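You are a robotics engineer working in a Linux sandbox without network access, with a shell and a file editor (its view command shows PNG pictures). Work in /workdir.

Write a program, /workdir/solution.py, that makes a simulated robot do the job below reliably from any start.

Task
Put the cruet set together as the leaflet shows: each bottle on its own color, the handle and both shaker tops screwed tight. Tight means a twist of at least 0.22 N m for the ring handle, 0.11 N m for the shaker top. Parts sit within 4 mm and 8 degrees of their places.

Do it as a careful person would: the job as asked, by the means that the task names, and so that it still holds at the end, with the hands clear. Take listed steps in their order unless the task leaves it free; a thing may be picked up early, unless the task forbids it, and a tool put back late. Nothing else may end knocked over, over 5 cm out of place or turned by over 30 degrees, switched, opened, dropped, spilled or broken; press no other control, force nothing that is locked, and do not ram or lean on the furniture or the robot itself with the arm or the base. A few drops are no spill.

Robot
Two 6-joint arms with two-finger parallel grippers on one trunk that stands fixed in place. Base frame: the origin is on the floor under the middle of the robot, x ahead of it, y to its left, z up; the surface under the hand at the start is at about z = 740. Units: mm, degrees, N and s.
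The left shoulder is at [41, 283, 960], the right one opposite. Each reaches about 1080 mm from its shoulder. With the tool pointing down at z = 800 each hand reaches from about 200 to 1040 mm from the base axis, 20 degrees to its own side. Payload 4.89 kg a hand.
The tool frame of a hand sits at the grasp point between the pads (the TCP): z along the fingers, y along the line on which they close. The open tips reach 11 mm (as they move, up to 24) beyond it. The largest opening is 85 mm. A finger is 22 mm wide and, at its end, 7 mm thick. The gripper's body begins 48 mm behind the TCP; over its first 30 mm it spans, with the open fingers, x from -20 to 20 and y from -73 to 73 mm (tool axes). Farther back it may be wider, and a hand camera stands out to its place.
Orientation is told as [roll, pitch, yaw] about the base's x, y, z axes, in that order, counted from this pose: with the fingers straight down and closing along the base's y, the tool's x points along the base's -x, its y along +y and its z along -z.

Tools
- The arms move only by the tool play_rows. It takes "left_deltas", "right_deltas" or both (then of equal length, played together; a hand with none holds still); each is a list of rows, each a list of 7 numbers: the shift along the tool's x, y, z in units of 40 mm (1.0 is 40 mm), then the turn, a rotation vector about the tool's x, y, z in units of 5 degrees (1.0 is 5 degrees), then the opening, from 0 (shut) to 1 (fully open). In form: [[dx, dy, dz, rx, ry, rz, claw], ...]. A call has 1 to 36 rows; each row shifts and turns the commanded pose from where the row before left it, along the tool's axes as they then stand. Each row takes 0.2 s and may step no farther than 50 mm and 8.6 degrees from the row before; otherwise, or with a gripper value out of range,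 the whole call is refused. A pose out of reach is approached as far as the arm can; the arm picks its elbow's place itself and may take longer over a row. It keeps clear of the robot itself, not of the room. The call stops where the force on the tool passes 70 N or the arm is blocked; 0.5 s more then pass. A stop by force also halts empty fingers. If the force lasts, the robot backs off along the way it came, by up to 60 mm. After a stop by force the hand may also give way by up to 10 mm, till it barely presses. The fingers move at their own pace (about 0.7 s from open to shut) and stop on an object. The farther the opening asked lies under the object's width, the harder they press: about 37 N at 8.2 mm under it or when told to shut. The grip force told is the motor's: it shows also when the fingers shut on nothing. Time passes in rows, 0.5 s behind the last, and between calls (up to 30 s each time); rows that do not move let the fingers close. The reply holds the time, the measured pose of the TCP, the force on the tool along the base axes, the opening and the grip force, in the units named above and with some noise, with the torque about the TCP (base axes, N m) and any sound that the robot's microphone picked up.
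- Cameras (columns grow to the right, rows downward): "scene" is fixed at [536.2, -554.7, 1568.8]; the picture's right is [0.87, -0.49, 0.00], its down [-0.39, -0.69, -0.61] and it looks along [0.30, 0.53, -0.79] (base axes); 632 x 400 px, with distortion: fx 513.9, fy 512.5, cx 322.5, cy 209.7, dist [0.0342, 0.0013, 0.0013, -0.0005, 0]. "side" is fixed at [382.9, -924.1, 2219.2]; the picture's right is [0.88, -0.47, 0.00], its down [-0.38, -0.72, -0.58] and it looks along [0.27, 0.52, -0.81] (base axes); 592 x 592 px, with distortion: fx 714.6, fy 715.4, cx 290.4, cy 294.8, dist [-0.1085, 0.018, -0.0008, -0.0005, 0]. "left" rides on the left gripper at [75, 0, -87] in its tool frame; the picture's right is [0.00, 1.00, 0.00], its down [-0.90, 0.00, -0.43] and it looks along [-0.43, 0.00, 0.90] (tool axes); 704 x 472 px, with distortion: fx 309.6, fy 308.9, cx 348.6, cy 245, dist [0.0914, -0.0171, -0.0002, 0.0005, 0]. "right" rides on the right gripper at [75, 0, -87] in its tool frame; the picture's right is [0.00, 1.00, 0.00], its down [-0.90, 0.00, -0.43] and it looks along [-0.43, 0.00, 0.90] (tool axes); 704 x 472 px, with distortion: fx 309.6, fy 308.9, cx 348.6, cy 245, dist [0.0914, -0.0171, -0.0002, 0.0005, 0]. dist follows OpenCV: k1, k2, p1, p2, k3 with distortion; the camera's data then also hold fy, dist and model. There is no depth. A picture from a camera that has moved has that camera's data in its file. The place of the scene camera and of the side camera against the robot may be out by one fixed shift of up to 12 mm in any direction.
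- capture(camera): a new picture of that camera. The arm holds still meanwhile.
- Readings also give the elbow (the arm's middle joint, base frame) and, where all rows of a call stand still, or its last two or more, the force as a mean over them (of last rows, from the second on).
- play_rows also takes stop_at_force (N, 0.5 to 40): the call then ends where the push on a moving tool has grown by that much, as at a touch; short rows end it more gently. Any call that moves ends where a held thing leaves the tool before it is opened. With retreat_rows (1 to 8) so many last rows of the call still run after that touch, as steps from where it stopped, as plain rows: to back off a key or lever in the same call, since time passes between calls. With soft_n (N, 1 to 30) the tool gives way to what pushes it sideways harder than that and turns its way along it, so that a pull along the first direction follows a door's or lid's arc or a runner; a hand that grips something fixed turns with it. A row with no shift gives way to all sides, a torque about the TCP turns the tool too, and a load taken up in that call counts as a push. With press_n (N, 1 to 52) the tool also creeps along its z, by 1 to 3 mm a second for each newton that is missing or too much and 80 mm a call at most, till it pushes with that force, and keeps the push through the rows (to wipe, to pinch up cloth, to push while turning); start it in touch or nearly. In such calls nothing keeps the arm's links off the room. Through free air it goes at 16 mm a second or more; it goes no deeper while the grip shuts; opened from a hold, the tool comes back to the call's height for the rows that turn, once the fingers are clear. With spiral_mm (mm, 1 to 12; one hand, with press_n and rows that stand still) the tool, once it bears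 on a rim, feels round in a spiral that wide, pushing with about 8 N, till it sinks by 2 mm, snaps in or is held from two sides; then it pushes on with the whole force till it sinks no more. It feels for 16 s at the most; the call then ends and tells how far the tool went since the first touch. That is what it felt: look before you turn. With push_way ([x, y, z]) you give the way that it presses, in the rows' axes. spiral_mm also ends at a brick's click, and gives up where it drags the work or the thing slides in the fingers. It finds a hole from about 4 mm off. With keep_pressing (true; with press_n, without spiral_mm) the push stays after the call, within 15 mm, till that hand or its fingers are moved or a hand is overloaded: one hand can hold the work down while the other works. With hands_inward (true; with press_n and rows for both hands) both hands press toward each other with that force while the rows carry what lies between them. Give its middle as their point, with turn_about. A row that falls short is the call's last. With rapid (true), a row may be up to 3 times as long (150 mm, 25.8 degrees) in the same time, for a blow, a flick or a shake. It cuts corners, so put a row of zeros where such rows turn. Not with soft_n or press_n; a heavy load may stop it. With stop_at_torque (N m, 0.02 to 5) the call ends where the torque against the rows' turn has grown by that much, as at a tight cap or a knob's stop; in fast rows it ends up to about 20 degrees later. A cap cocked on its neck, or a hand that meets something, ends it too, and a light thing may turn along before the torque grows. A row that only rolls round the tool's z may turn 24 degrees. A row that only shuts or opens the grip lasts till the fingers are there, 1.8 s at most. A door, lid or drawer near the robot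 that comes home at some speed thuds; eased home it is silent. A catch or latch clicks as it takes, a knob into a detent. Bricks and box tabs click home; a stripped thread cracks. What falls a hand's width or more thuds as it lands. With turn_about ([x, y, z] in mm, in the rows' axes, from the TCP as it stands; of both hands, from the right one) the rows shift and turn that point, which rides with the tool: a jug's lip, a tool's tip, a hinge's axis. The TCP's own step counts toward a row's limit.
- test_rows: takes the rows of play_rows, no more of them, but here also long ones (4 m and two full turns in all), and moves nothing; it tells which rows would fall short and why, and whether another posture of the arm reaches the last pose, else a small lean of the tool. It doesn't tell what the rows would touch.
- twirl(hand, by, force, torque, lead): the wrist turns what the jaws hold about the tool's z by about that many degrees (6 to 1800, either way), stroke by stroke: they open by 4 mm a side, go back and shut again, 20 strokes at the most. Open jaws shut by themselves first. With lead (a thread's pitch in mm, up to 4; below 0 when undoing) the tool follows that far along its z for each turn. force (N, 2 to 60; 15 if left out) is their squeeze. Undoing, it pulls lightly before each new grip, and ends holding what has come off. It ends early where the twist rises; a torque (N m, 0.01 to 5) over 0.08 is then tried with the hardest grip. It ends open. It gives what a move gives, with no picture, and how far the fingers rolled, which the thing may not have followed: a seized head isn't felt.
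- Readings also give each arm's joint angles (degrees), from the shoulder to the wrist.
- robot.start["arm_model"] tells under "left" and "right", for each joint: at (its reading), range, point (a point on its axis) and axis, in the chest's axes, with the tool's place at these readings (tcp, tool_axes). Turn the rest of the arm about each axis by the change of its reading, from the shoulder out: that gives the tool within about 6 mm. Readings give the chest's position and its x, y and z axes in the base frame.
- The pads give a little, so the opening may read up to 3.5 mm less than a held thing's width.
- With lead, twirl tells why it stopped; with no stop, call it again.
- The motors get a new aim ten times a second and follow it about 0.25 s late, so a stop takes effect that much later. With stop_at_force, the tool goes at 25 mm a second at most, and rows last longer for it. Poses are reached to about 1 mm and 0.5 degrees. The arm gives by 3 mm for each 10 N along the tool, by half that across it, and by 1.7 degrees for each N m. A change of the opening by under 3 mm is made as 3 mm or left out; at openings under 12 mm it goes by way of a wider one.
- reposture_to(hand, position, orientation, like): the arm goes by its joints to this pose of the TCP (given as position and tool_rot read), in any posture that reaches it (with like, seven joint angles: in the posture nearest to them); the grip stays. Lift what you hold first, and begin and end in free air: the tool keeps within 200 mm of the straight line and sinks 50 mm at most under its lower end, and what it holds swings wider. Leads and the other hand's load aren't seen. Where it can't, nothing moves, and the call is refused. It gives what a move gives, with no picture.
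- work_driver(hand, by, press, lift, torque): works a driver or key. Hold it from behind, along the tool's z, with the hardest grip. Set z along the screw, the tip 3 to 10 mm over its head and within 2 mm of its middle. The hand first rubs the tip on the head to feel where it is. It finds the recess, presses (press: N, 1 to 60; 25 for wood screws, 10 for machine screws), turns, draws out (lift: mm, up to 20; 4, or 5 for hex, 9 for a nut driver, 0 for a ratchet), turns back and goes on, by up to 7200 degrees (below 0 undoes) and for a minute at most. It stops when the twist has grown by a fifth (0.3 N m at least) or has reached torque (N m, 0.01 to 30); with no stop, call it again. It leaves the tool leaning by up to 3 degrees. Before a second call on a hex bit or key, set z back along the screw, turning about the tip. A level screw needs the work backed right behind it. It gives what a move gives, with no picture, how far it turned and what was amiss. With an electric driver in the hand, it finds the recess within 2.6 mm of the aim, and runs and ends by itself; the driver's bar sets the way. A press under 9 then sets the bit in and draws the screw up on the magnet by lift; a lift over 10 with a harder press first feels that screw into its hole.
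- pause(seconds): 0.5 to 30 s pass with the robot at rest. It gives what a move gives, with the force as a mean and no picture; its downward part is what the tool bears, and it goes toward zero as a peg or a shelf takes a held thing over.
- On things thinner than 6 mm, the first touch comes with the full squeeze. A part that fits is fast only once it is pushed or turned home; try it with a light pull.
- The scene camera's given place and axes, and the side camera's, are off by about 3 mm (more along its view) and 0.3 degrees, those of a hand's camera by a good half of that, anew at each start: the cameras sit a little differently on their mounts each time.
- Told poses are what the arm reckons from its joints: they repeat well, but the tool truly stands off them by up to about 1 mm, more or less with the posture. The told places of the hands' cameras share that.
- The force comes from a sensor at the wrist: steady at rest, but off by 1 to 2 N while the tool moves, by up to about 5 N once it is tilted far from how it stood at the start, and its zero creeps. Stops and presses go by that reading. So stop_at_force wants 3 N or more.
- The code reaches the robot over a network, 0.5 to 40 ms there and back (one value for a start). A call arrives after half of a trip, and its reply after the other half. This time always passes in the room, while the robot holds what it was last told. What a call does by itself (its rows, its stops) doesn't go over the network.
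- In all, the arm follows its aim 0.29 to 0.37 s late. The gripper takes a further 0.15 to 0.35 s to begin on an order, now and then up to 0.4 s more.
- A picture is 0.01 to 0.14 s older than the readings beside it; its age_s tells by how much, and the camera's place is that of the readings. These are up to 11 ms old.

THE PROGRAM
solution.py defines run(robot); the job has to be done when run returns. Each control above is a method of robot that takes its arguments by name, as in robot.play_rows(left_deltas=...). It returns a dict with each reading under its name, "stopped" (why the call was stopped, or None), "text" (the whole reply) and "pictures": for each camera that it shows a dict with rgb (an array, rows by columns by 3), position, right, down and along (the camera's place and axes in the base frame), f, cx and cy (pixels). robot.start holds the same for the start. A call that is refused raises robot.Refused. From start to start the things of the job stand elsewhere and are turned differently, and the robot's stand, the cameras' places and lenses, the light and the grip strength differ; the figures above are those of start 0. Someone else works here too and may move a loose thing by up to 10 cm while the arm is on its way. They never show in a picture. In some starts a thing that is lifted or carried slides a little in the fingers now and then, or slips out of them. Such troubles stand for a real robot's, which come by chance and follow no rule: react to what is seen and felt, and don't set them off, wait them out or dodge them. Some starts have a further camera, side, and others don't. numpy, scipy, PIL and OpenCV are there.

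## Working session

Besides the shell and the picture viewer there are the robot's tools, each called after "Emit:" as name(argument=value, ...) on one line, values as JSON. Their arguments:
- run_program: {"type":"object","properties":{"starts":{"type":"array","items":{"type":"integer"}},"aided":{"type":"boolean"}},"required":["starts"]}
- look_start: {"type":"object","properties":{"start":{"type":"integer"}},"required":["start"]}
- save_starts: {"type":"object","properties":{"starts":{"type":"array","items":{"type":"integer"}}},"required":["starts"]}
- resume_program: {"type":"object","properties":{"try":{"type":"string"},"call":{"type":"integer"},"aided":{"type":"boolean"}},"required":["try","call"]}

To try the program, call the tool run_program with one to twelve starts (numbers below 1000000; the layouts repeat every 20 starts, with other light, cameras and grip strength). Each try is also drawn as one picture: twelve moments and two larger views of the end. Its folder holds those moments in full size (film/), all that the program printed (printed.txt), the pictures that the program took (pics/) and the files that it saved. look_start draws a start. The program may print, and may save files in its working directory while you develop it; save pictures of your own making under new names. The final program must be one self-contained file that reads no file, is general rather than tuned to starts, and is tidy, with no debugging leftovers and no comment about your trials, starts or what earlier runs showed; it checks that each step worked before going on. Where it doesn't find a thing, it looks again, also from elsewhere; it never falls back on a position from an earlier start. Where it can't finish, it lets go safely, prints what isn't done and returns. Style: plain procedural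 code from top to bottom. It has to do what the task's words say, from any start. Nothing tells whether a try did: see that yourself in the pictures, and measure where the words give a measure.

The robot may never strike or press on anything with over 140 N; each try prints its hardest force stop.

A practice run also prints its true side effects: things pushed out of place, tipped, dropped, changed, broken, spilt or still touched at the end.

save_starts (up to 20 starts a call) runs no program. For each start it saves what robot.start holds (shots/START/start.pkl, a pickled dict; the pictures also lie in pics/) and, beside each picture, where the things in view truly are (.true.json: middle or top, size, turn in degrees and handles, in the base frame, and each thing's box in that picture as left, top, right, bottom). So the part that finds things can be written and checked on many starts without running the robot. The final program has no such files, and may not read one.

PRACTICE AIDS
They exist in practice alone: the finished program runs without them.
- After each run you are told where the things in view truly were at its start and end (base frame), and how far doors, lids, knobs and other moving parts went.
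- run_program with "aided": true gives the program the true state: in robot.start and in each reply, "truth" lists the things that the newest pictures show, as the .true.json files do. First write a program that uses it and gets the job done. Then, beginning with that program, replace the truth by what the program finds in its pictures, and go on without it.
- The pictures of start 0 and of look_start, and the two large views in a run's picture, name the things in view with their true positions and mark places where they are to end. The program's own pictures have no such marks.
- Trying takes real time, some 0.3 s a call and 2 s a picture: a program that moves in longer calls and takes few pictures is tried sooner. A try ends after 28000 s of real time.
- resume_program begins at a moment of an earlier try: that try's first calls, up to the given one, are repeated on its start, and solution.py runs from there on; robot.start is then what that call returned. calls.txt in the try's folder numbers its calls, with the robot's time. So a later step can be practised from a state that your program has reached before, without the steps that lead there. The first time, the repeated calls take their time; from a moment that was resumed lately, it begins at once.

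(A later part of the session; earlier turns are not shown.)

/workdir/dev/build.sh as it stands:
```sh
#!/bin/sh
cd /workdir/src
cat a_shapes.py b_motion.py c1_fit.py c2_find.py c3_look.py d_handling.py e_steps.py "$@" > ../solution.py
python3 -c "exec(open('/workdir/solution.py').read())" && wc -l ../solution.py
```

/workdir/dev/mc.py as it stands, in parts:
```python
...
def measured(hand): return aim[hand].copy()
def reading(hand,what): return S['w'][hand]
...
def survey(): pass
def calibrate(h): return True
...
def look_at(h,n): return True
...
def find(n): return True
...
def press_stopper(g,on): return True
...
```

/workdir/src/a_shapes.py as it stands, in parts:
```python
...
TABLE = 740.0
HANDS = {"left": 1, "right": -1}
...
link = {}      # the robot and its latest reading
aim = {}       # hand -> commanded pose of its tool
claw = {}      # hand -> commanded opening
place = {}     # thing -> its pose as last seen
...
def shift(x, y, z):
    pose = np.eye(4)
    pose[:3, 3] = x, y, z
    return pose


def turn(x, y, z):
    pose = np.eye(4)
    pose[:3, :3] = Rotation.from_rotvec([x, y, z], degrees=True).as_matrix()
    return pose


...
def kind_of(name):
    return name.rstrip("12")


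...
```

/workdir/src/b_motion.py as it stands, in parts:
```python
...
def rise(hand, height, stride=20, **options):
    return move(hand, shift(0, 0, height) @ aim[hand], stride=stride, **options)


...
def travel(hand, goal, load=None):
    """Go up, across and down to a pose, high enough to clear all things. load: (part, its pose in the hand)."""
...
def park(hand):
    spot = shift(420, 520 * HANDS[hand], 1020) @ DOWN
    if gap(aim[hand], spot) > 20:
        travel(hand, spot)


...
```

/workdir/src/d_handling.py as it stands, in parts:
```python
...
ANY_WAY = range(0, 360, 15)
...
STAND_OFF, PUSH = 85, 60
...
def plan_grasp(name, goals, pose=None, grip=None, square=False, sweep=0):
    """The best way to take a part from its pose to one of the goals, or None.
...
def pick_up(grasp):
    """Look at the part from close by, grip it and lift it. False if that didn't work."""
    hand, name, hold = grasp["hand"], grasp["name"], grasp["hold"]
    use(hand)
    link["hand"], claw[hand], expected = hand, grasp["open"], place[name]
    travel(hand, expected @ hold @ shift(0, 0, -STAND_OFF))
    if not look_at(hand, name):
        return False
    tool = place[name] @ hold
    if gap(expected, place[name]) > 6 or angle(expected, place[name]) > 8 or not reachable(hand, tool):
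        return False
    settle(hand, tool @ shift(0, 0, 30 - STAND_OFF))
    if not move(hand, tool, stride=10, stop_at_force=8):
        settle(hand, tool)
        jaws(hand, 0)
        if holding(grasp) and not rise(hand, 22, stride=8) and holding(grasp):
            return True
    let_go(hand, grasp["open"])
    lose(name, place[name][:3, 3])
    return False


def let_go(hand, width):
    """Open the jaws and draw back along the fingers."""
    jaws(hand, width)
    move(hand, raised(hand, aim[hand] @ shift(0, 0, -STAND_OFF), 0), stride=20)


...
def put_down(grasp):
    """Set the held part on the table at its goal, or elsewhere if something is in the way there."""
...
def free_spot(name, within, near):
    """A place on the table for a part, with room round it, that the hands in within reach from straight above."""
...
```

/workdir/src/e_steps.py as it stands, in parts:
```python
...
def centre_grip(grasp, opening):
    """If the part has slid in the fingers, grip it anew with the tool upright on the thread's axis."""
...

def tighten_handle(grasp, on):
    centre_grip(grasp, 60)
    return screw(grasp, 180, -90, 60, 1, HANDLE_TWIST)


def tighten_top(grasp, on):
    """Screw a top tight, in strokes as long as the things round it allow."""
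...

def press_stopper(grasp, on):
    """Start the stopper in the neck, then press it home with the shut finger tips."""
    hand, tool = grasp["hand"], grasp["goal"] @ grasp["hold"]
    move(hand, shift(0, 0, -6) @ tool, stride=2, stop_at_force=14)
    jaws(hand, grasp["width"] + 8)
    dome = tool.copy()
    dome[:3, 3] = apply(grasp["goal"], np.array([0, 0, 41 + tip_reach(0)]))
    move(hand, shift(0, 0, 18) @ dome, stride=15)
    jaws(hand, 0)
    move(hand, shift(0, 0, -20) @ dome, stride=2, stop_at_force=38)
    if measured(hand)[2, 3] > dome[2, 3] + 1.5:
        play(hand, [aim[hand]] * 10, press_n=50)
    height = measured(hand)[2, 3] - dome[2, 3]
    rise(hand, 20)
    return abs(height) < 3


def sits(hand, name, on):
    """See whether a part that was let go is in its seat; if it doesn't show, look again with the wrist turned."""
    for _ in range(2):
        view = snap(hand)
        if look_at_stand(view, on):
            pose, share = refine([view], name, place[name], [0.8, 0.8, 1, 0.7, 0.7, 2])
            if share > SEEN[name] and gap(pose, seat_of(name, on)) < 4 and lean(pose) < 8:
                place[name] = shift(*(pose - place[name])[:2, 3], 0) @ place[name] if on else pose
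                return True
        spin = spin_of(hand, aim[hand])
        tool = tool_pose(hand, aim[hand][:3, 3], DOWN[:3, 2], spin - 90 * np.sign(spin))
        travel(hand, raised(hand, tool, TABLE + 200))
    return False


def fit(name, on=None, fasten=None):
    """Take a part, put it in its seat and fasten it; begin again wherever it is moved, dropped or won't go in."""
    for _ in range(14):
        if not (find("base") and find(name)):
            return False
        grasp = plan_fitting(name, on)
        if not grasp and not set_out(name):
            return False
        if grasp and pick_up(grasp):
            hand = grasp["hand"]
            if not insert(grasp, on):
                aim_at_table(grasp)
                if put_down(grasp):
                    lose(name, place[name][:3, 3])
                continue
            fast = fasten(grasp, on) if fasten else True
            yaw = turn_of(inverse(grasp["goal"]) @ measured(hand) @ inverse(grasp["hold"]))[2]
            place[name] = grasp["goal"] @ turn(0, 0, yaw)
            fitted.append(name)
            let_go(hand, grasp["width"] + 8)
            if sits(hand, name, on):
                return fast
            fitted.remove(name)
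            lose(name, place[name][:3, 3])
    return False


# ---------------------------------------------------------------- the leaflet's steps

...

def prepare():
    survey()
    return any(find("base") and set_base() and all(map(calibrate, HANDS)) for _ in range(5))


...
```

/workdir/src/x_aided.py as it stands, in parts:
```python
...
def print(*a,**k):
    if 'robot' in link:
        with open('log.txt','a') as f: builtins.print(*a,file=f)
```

```bash
cd /workdir; cat src/c3_look.py src/x_dev.py src/x_drop.py; cat dev/mc.py; cat dev/lint.py
```

```text
# ---------------------------------------------------------------- looking

SEARCH_ORDER = ("oil", "pepper", "vinegar", "base", "frame", "salt", "holder", "handle") + SMALL
# The share of a part's edges that have to match for it to count as seen.
SEEN = {**dict.fromkeys(PARTS, 0.22), "base": 0.3, "frame": 0.4, "handle": 0.16, "lying": 0.12, "stand": 0.27}
STATIONS = (((580, 440), (850, 440), (850, 150), (580, 150)), ((700, 560), (880, 300), (880, 0), (680, 60)))


def survey():
    """Look over the whole table with both hands, from more places if need be, and find all that is loose."""
    views = []
    for stations in STATIONS:
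        for hand, side in HANDS.items():
            use(hand)
            claw[hand] = 85.0
            for x, y in stations:
                travel(hand, raised(hand, shift(x, side * y, TABLE + 280) @ turn(0, -5, 0) @ DOWN, 0))
                views.append(snap(hand))
            if hand not in table:
                learn_table_colour(views[-len(stations):])
        for name in set(place) - set(stand()):
            del place[name]
        for name in SEARCH_ORDER:
            for pose in [] if name in fitted else locate(views, WHOLE_TABLE, name)[:1]:
                note(name, pose)
                if name in SMALL and lean(pose) > 30:
                    missed[name] = pose[:2, 3]
        chart_table(views)
        if all(map(known, PARTS)):
            break
    return views


def known(name):
    return name in place and name not in missed


def lose(name, spot):
    """Note that a part isn't where it was thought to be. A stand with parts in it is still kept clear of."""
    missed[name] = np.clip(spot[:2], np.add(WHOLE_TABLE[0], 100), np.subtract(WHOLE_TABLE[1], 100))
    if name != "base" or not fitted:
        place.pop(name, None)


def look_round(spot, lowest):
    """Pictures of a spot on the table from three sides, each from the least height that is clear."""
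    hand, points, views = nearest_hands(spot)[0], obstacles(), []
    use(hand)
    link["hand"], claw[hand] = hand, 85.0
    for spin in (-120, 0, 120):
        for height in range(lowest, 300, 30):
            tool = tool_pose(hand, np.r_[spot, TABLE + height], DOWN[:3, 2], spin) @ shift(30, 0, 0)
            tool = raised(hand, tool, 0)
            if room(hand, tool, 85, points) > 20:
                travel(hand, tool)
                views.append(snap(hand))
                break
    return views


def search(name, views, area):
    """Note where the views show a part. What may be a small part gets a closer look first."""
    if name not in SMALL:
        for pose in locate(views, area, name)[:1]:
            note(name, pose)
        return
    place.pop(name, None)
    spots = []
    for glimpse in locate(views, area, name, confirm_closely, 0.04):
        spot = cloud_of(name, glimpse)[:, :2].mean(axis=0)
        if len(spots) < 3 and margin_at(spot) > -15 and all(np.linalg.norm(spot - other) > 50 for other in spots):
            spots.append(spot)
            for pose in locate(look_round(spot, 90), (spot - 75, spot + 75), name, confirm_closely, 0.09)[:1]:
                note(name, pose)
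                return


def find(name):
    """Make sure that a part's pose is known: look round where it went missing, then over the whole table."""
    if name in missed:
        spot = missed[name]
        search(name, look_round(spot, 200), (spot - 270, spot + 270))
    if not known(name):
        views = survey()
        if name in SMALL:
            search(name, views, WHOLE_TABLE)
    return known(name)


def calibrate(hand):
    """Find how the hand's camera really sits, from pictures of the base with the wrist turned four ways."""
    use(hand)
    link["hand"], claw[hand], views = hand, 85.0, []
    for spin, height in ((-135, 150), (-45, 105), (45, 150), (135, 105)):
        tool = tool_pose(hand, place["base"][:3, 3] + [0, 0, height], DOWN[:3, 2], spin)
        travel(hand, raised(hand, tool, 0))
        views.append(snap(hand))
        if refine(views[-1:], "base", place["base"], [4, 4, 2.5, 0.3, 0.3, 3])[1] < SEEN["base"]:
            lose("base", place["base"][:3, 3])
            return False
    base, _ = confirm(views, "base", place["base"])

    def poses_at(numbers, view):
        return (base @ shift(*numbers[:2], 0) @ turn(0, 0, numbers[2]),
                view["told"] @ shift(*numbers[3:6]) @ turn(*numbers[6:]))

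    numbers, _ = fit_edges(views, "base", poses_at, [1.5, 1.5, 1, 1.5, 1.5, 2, 0.25, 0.25, 0.25], (2, 1, 0.7, 0.7))
    mount[hand] = shift(*numbers[3:6]) @ turn(*numbers[6:])
    base = poses_at(numbers, views[0])[0]
    note("base", max((base @ turn(0, 0, yaw) for yaw in SQUARE_ON), key=lambda pose: pads_match(views, pose)))
    return all(refine([view], "base", base, [0.3, 0.3, 0, 0, 0, 0.3])[1] > SEEN["base"] for view in views)


def pads_match(views, base):
    """How well the colours in the base's pockets agree with this pose of it."""
    pad = np.c_[np.mgrid[-12:13:6, -12:13:6].reshape(2, -1).T, np.full(25, POCKET_FLOOR)]
    return sum(sample(likeness(view, COLOURS[name]), project(view, camera_of(view), apply(base, pad + (*at, 0)))).mean()
               for view in views for name, at in POCKETS.items())


def look_at(hand, name):
    """Correct the pose of a part on the table from where the hand is. False if it isn't there."""
    pose, share = refine([snap(hand)], name, place[name], [3, 3, 2.5 if name == "base" else 0, 0, 0, 4])
    if share > (SEEN[name] if lean(pose) < 30 else SEEN["lying"]):
        pose[2, 3] = place[name][2, 3]
        note(name, pose)
    else:
        lose(name, place[name][:3, 3])
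    return known(name)


def look_in_hand(view, grasp):
    """Correct the grasp by how the part really sits between the pads. It may have slid down in them."""
    name, tool = grasp["name"], view["tool"]
    pose = place[name] = tool @ inverse(grasp["hold"])
    spreads, to_beat = [0.8, 0.3, 2.5, 0.3, 1.5, 2 if name == "frame" else 0.3], SEEN[name] / 2
    for slide in (0, 7, 14, 21):
        seen, share = refine([view], name, shift(0, 0, -slide) @ pose, spreads, pose @ grasp["axes"])
        if share > to_beat:
            place[name], to_beat = seen, share + 0.05
    grasp["hold"] = inverse(place[name]) @ tool


def look_at_stand(view, bottle=None):
    """Correct the poses of the stand and of a bottle in it. False if the stand isn't there."""
    upper = "frame" if "frame" in fitted else "base"
    pose, share = refine([view], upper, place[upper], [2.5, 2.5, 0.5, 0, 0, 2.5])
    if share < SEEN["stand"]:
        return False
    note("base", pose @ inverse(place[upper]) @ place["base"])
    if upper == "frame":
        place["base"], _ = refine([view], "base", place["base"], [0.3, 0.3, 0, 0, 0, 0.6])
    if bottle:
        neck = place[bottle] @ shift(0, 0, HEIGHTS[bottle])
        place[bottle], _ = refine([view], bottle, place[bottle], [1.2, 1.2, 0, 0.3, 0.3, 2], neck)
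    return True


import builtins, pickle, sys, time, traceback
NAMES={'cruet stand base':'base','bottle frame':'frame','oil cruet':'oil','vinegar cruet':'vinegar','salt shaker':'salt','pepper shaker':'pepper','ring handle':'handle','shaker top':'top','cruet stopper':'stopper','stopper holder':'holder'}
D={'n':0,'truth':[]}
def log(*a):
    with open('log.txt','a') as f: builtins.print(f"{link['reading']['clock']:.0f}",*a,file=f)
def tpose(t): return shift(*t['centre'])@turn(0,0,t['yaw'])@turn(t['tilt'],0,0)@shift(0,0,-t['size'][2]/2)
def R(v,n=1): return np.round(v,n).tolist()
def err(name,P):
    ts=[tpose(t) for t in D['truth'] if NAMES.get(t['name'])==kind_of(name)]
    if P is None or not ts: return ''
    T=min(ts,key=lambda T:gap(T,P))
    if lean(T)>30 or lean(P)>30:
        h=shift(0,0,MODELS[kind_of(name)]['cloud'][:,2].max()/2); T=min(ts,key=lambda T:gap(T@h,P@h)); return f"cerr{R((P@h-T@h)[:3,3])} lean {lean(P):.0f}/{lean(T):.0f}"
    return f"err{R((P-T)[:3,3])} lean {lean(P):.0f}/{lean(T):.0f}"
def snap(hand):
    play(hand,[aim[hand]])
    r=link['robot'].capture(camera=hand); D['n']+=1; D['truth']=r.get('truth') or []
    tag=sys._getframe(1).f_code.co_name
    if tag=='look_round': tag=sys._getframe(2).f_code.co_name
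    pickle.dump((r['pictures'][hand],{k:v for k,v in link['reading'].items() if k not in('pictures','arm_model')},D['truth'],dict(hand=hand,place=dict(place),fitted=list(fitted),extra=D.get('grasp'),mount=dict(mount),table=dict((h,table.get(h)) for h in HANDS))),open(f"p{D['n']:03d}_{tag}.pkl",'wb'))
    return make_view(hand,r['pictures'][hand])
_play=play
def play(hand,poses,**o):
    st0=_play(hand,poses,**o); r=link['reading']; st=r['stopped']
    snd=[l[:80] for l in r['text'].split('\n') if 'sound' in l or 'hear' in l or 'short' in l]
    if (st and (not o or 'left the' in st)) or snd: log('  !!',hand,st and st[:70],snd,reading(hand,'position'),reading(hand,'gripper_width'))
    return st0
def wrap(fn,show):
    def w(*a,**k):
        if a and isinstance(a[0],dict) and 'hold' in a[0]: D['grasp']=dict(a[0])
        t=time.process_time(); r=fn(*a,**k); t=time.process_time()-t
        s=show(r,*a)
        if s is not None: log(fn.__name__,s,f"cpu{t:.0f}" if t>4 else '')
        return r
    return w
_refine=refine
def refine(views,name,pose,spreads,axes=None):
    P,sh=_refine(views,name,pose,spreads,axes); who=sys._getframe(1).f_code.co_name
    if who=='look_in_hand': D.setdefault('lih',[]).append(round(sh,2))
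    if who in('look_at','look_at_stand','sits','calibrate'):
        c=MODELS[kind_of(name)]['cloud'].mean(axis=0)
        log('    ',who,f"p{D['n']}",name,f"{sh:.2f}",'d',R(apply(P,c)-apply(pose,c)),R(turn_of(P@inverse(pose))),err(name,P))
    return P,sh
_lih=look_in_hand
def look_in_hand(view,g):
    name=g['name']; pose=view['tool']@inverse(g['hold']); _lih(view,g); P=place[name]; c=MODELS[kind_of(name)]['cloud'].mean(axis=0); L=D.pop('lih')
    log('    ','look_in_hand',f"p{D['n']}",name,f"{max(L):.2f}",'d',R(apply(P,c)-apply(pose,c)),R(turn_of(P@inverse(pose))),err(name,P),L)
_cand=candidates
def candidates(views,masks,area,name,rest):
    r=_cand(views,masks,area,name,rest); D['cands']=[(s*(0.85 if lean(rest)>120 else 1),p) for s,p in r]; return r
def judged(fn):
    def w(views,name,pose):
        P,sh=fn(views,name,pose)
        for s,p in D.get('cands',[]):
            if p is pose: link.setdefault('log',[]).append((name,round(lean(p)),s,sh,P))
        return P,sh
    return w
confirm=judged(confirm); confirm_closely=judged(confirm_closely); locate.__defaults__=(confirm,0.12)
def show_locate(r,views,area,name,*a):
    r=r[0] if r else None
    L=sorted(link.pop('log',[]),key=lambda x:-x[2]*x[3])[:3]
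    return f"{name} {None if r is None else R(r[:3,3],0)} {err(name,r)} "+' '.join(f"{l}:{s:.2f}*{sh:.2f}" for n,l,s,sh,P in L)
locate=wrap(locate,show_locate)
pick_up=wrap(pick_up,lambda r,g:(g['name'],g['hand'],bool(r),'tilt',round(180-lean(aim[g['hand']])),'cost',round(float(g['cost']),1),'w',reading(g['hand'],'gripper_width')))
put_down=wrap(put_down,lambda r,g:(g['name'],bool(r),R(g['goal'][:3,3],0),round(lean(g['goal']))))
touch_down=wrap(touch_down,lambda r,g,*a:(g['name'],round(float(r),1),reading(g['hand'],'ft_force')))
insert=wrap(insert,lambda r,g,*a:(g['name'],r))
TW=[]
twist_of=wrap(twist_of,lambda r,*a:TW.append(round(r,2)))
def show_screw(r,g,stroke,*a):
    s=(g['name'],bool(r),'stroke',float(stroke),list(TW)); TW.clear(); return s
screw=wrap(screw,show_screw)
_cg=centre_grip
def centre_grip(g,o):
    a=aim[g['hand']].copy(); _cg(g,o); b=aim[g['hand']]
    log('centre',g['name'],round(gap(a,b),1),round(angle(a,b),1),reading(g['hand'],'gripper_width'),reading(g['hand'],'ft_force'))
sits=wrap(sits,lambda r,h,n,o:(n,r))
lose=wrap(lose,lambda r,n,s:(n,R(s,0)))
set_out=wrap(set_out,lambda r,n:(n,bool(r)))
push_clear=wrap(push_clear,lambda r,n:(n,bool(r)))
calibrate=wrap(calibrate,lambda r,h:(h,r,R(mount[h][:3,3]),R(turn_of(mount[h]),2)))
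plan_fitting=wrap(plan_fitting,lambda r,n,o:None if r else (n,'none'))
_run=run
def run(robot):
    try: _run(robot)
    except Exception: log(traceback.format_exc()); raise
    log('END',fitted)


# dev only: drop some parts on purpose, to exercise the recoveries
_carry=carry
def carry(grasp,above):
    name,hand=grasp['name'],grasp['hand']
    if 'rng' not in D:
        D['rng']=np.random.default_rng(int(abs(sum(link['robot'].start['left_position']))*10+link['robot'].start['pictures']['left']['rgb'].sum()%1000))
        D['drops']=[str(D['rng'].choice(c)) for c in (['top1'],['top2'],['stopper1'],['stopper2'])]
        D['drops']=[D['drops'][D['rng'].integers(2)],D['drops'][2+D['rng'].integers(2)]]
        D['shift']=str(D['rng'].choice(['frame','handle','pepper','vinegar','oil','top1','stopper1']))
        log('DROPS',D['drops'],D['shift'])
    if name==D['shift'] and above>30:
        D['shift']=None; r=_carry(grasp,above); a=D['rng'].uniform(0,6.28)
        note('base',shift(60*math.cos(a),60*math.sin(a),0)@place['base']@turn(0,0,D['rng'].uniform(-30,30))); log('SHIFT',name)
        return r
    if name in D['drops'] and above>30:
        D['drops'].remove(name); rng=D['rng']
        b=place['base'][:3,3]; p=aim[hand][:3,3]; d=np.linalg.norm((p-b)[:2])
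        want=min(d,rng.uniform(105,190)+(60 if name=='frame' else 0))
        g=aim[hand].copy(); g[:2,3]=b[:2]+unit((p-b)[:2])*want; g[2,3]=TABLE+rng.uniform(90,150)
        g2=g@turn(*rng.normal(size=2)*14,0)
        travel(hand,raised(hand,g2,0),(name,inverse(grasp['hold'])))
        log('DROP',name,R(g[:3,3],0),round(want))
        jaws(hand,grasp['width']+10); jaws(hand,0)
        return False
    return _carry(grasp,above)
"""planning-level trial on random layouts: no robot, no pictures"""
import sys,pickle,time
exec(compile(''.join(open('/workdir/src/'+f).read() for f in 'a_shapes.py b_motion.py c1_fit.py c2_find.py c3_look.py d_handling.py e_steps.py'.split()),'src','exec'))
L=pickle.load(open('/tmp/L.pkl','rb')); S={}
def measured(hand): return aim[hand].copy()
def reading(hand,what): return S['w'][hand]
def play(hand,poses,**o):
    if claw[hand]>0: S['w'][hand]=claw[hand]
    else: S['w'][hand]=S['g']['width']-.8 if S.get('g') and S['g']['hand']==hand else 0
    name=S.get('name'); pts=obstacles(name) if name!='base' or not fitted else obstacles()
    for p in poses:
        if not reachable(hand,p):
            w,nrm,way=wrist_of(hand,p[:3,3],p[:3,2]); ln=np.linalg.norm(w-100*way+HANDS[hand]*134*nrm-shoulder_of(hand))
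            S['ev'].append(f"unreach:{name}:{sys._getframe(2).f_code.co_name}:len{ln:.0f}:spin{spin_of(hand,p):.0f}:other{np.linalg.norm(w-shoulder_of(hand)*[1,-1,1]):.0f}")
        r=room(hand,p,S['w'][hand],pts)
        if r<1 and not(name and 'stopper' in name and claw[hand]==0): S['ev'].append(f"hit:{name}:{sys._getframe(2).f_code.co_name}")
        aim[hand]=p
    return False
def survey(): pass
def calibrate(h): return True
def snap(h): return None
def look_at(h,n): return True
def look_in_hand(v,g): pass
def look_at_stand(v,b=None): return True
def sits(h,n,on): return True
def find(n): return True
def lose(n,spot):
    if S.pop('push',0): place[n]=place[n].copy(); place[n][:2,3]=spot[:2]
def touch_down(g,goal,above,force): move(g['hand'],goal@g['hold']); return 0
def screw(g,stroke,*a):
    if stroke<45: S['ev'].append(f'stroke{stroke}')
    return True
def press_stopper(g,on): return True
_pu=pick_up
def pick_up(g):
    S['g']=g; S['name']=g['name']; S['picks']+=1; return _pu(g)
_pc=push_clear
def push_clear(n):
    S['g']=None; S['name']=n; S['push']=1; S['ev'].append('push:'+n); return _pc(n)
def layout(rng):
    k=rng.integers(20); P,margin,clutter=L[k]; table['margin'],table['clutter']=margin,clutter.copy()
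    place.clear(); fitted.clear(); missed.clear(); yc=np.median(clutter[1:,1])
    if 'holder' in P and rng.random()<.7: place['holder']=P['holder']
    for n in PARTS:
        while True:
            j=rng.integers(20); T=L[j][0][n].copy(); T[:2,3]+=rng.normal(size=2)*40+[0,yc-np.median(L[j][2][1:,1])]
            c=shift(*cloud_of(n,T).mean(0)); T=c@turn(0,0,rng.uniform(0,360))@inverse(c)@T; C=cloud_of(n,T)
            if not(565<c[0,3]<1030) or margin_at(C[:,:2]).min()<25: continue
            if cKDTree(obstacles()[:,:2]).query(C[:,:2])[0].min()>GAP: place[n]=T; break
    return k
GAP=20
if __name__=='__main__':
  for seed in eval(sys.argv[1]):
    rng=np.random.default_rng(seed); k=layout(rng); t=time.time(); P0=dict(place)
    S.clear(); S.update(w=dict.fromkeys(HANDS,85.),ev=[],picks=0); link['hand']='left'
    for h in HANDS: aim[h],claw[h]=shift(420,520*HANDS[h],1020)@DOWN,85.
    done=0; b0=place['base'].copy()
    for st in STEPS:
        f=st[1]; a=[press_stopper if getattr(x,'__name__','')=='press_stopper' else x for x in st[2:]]
        if not f(*a): break
        done+=1
    ev=sorted(set(S['ev']))
    print(seed,'OK' if done==len(STEPS) else 'FAIL '+st[0]+str(np.round(place[st[2]][:2,3]) if len(st)>2 else ''),'picks',S['picks'],'base',np.round(place['base'][:2,3]),*ev,f'{time.time()-t:.0f}s',flush=True)
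import ast,builtins,sys,dis,types
src=open('/workdir/solution.py').read(); g={}; exec(src,g)
used=set()
def walk(c):
    for i in dis.get_instructions(c):
        if i.opname in('LOAD_GLOBAL','LOAD_NAME'):
            used.add(i.argval)
            if i.argval not in g and not hasattr(builtins,i.argval): print('undefined',i.argval,c.co_name)
    for k in c.co_consts:
        if isinstance(k,types.CodeType): walk(k)
walk(compile(src,'s','exec'))
print('unused',[n for n in g if n not in used and not n.startswith('__') and n!='run'])
print('long',[i+1 for i,l in enumerate(src.split('\n')) if len(l)>120][:30])
```

```bash
cd /workdir; cp -r src bak/src_025
python3 - <<'EOF'
import re
p='src/d_handling.py'; s=open(p).read()
old='''    travel(hand, expected @ hold @ shift(0, 0, -STAND_OFF))
    if not look_at(hand, name):
        return False
'''
new='''    if travel(hand, expected @ hold @ shift(0, 0, -STAND_OFF)) or not look_at(hand, name):
        return False
'''
assert old in s; s=s.replace(old,new); open(p,'w').write(s)

p='src/e_steps.py'; s=open(p).read()
def rep(a,b):
    global s
    assert s.count(a)==1,a
    s=s.replace(a,b)
rep('''def tighten_handle(grasp, on):
    centre_grip(grasp, 60)
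''','''def tighten_handle(grasp):
    """Screw the ring handle tight, half a turn at a time."""
    centre_grip(grasp, 60)
''')
rep('def press_stopper(grasp, on):','def press_stopper(grasp):')
rep('''def sits(hand, name, on):''','''def fasten(grasp, on):
    """Screw or press a seated part home, if it is of a kind that needs it. True if it is fast."""
    kind = kind_of(grasp["name"])
    if kind == "handle":
        return tighten_handle(grasp)
    if kind == "top":
        return tighten_top(grasp, on)
    if kind == "stopper":
        return press_stopper(grasp)
    return True


def sits(hand, name, on):''')
rep('def fit(name, on=None, fasten=None):','def fit(name, on):')
rep('fast = fasten(grasp, on) if fasten else True','fast = fasten(grasp, on)')
i=s.index("# ---------------------------------------------------------------- the leaflet's steps")
s=s[:i]+'''# ---------------------------------------------------------------- the job

# The leaflet's steps in their order: the part, the bottle that it goes on, and the step in words.
STEPS = [("frame", None, "the frame on the post"),
         ("handle", None, "the ring handle screwed tight"),
         ("pepper", None, "the pepper shaker on blue"),
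         ("salt", None, "the salt shaker on white"),
         ("vinegar", None, "the vinegar cruet on red"),
         ("oil", None, "the oil cruet on green"),
         ("top1", "salt", "the salt shaker's top screwed tight"),
         ("top2", "pepper", "the pepper shaker's top screwed tight"),
         ("stopper1", "oil", "the stopper in the oil cruet"),
         ("stopper2", "vinegar", "the stopper in the vinegar cruet")]


def set_base():
    """Have the base where both hands reach it from straight above, with room round it."""
    spot = free_spot("base", dict.fromkeys(HANDS, 770), place["base"][:2, 3])
    if np.linalg.norm(spot - place["base"][:2, 3]) < 25:
        return True
    grasp = plan_grasp("base", [shift(*spot, TABLE) @ turn(0, 0, yaw) for yaw in ANY_WAY])
    return grasp is None or (pick_up(grasp) and put_down(grasp))


def prepare():
    """Find the parts, set out the base and measure both hands' cameras against it."""
    survey()
    for _ in range(5):
        if find("base") and set_base() and calibrate("left") and calibrate("right"):
            return True
    return False


def clear_away(hand):
    """Lower what the hand still holds till it rests, let go of it and park the hand."""
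    aim[hand] = measured(hand)
    width = reading(hand, "gripper_width")
    if claw[hand] == 0 and width > 3:
        rise(hand, TABLE - aim[hand][2, 3], stride=10, stop_at_force=5)
        let_go(hand, width + 10)
    park(hand)


def run(robot):
    link.update(robot=robot, reading=robot.start, hand="left")
    for hand in HANDS:
        aim[hand], claw[hand] = measured(hand), 85.0
    done = 0
    try:
        if prepare():
            for name, on, _ in STEPS:
                if not fit(name, on):
                    break
                done += 1
    except robot.Refused as refusal:
        print("The robot refused a call:", refusal)
    for hand in HANDS:
        clear_away(hand)
    if done == len(STEPS):
        print("The cruet set is together.")
    for _, _, words in STEPS[done:]:
        print("Not done:", words)
'''
open(p,'w').write(s)

p='dev/mc.py'; s=open(p).read()
rep('def press_stopper(g,on): return True','def press_stopper(g): return True')
rep('''    for st in STEPS:
        f=st[1]; a=[press_stopper if getattr(x,'__name__','')=='press_stopper' else x for x in st[2:]]
        if not f(*a): break
''','''    prepare()
    for st in STEPS:
        if not fit(st[0],st[1]): break
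''')
rep("'FAIL '+st[0]+str(np.round(place[st[2]][:2,3]) if len(st)>2 else '')","'FAIL '+st[0]+str(np.round(place[st[0]][:2,3]))")
open(p,'w').write(s)
EOF
export OMP_NUM_THREADS=1; dev/build.sh; python3 dev/lint.py; ls /tmp/L.pkl; python3 dev/mc.py 'range(0,3)'; ls runs | tail -5; grep -h '!!' runs/024*/*/log.txt runs/024*/log.txt 2>/dev/null | cut -c1-150 | awk '{$1="";print}' | cut -c1-70 | sort | uniq -c | sort -rn | head
```

```text
1450 ../solution.py
unused []
long []
/tmp/L.pkl
0 OK picks 13 base [570. 160.] 17s
1 OK picks 12 base [580. 140.] 7s
2 OK picks 13 base [ 570. -110.] 13s
024_start53
024_start54
024_start58
024_start59
025_start37
      1  !! right stopped in row 6 (right hand): the held thing left the tool;
      1  !! right stopped in row 3 (right hand): the held thing left the tool;
      1  !! right None ['right hand out of reach, approached as far as the arm
      1  !! left stopped in row 3 (left hand): the held thing left the tool; t
      1  !! left None ['left hand out of reach, approached as far as the arm c
      1  !! left None ['heard: thud'] [699.1, 157.5, 879.6] 30.7
      1  !! left None ['heard: thud'] [655.0, 12.8, 874.0] 31.1
      1  !! left None ['heard: thud'] [620.9, 259.5, 872.8] 31.6
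```

```bash
cd /workdir; grep -H 'out of reach' runs/02[1-4]*/log.txt | cut -c1-220; dev/build.sh x_dev.py; ls start0/pics pics | head -30
```

```text
runs/024_start52/log.txt:934   !! right None ['right hand out of reach, approached as far as the arm can: row 23 (row 23: the a'] [370.3, -199.1, 890.4] 48.8
runs/024_start58/log.txt:331   !! left None ['left hand out of reach, approached as far as the arm can: row 6 (row 6: the arm '] [349.0, 224.4, 889.5] 43.9
1539 ../solution.py
pics:

start0/pics:
000_left.json
000_left.png
000_right.json
000_right.png
000_scene.json
000_scene.png
000_side.json
000_side.png
```

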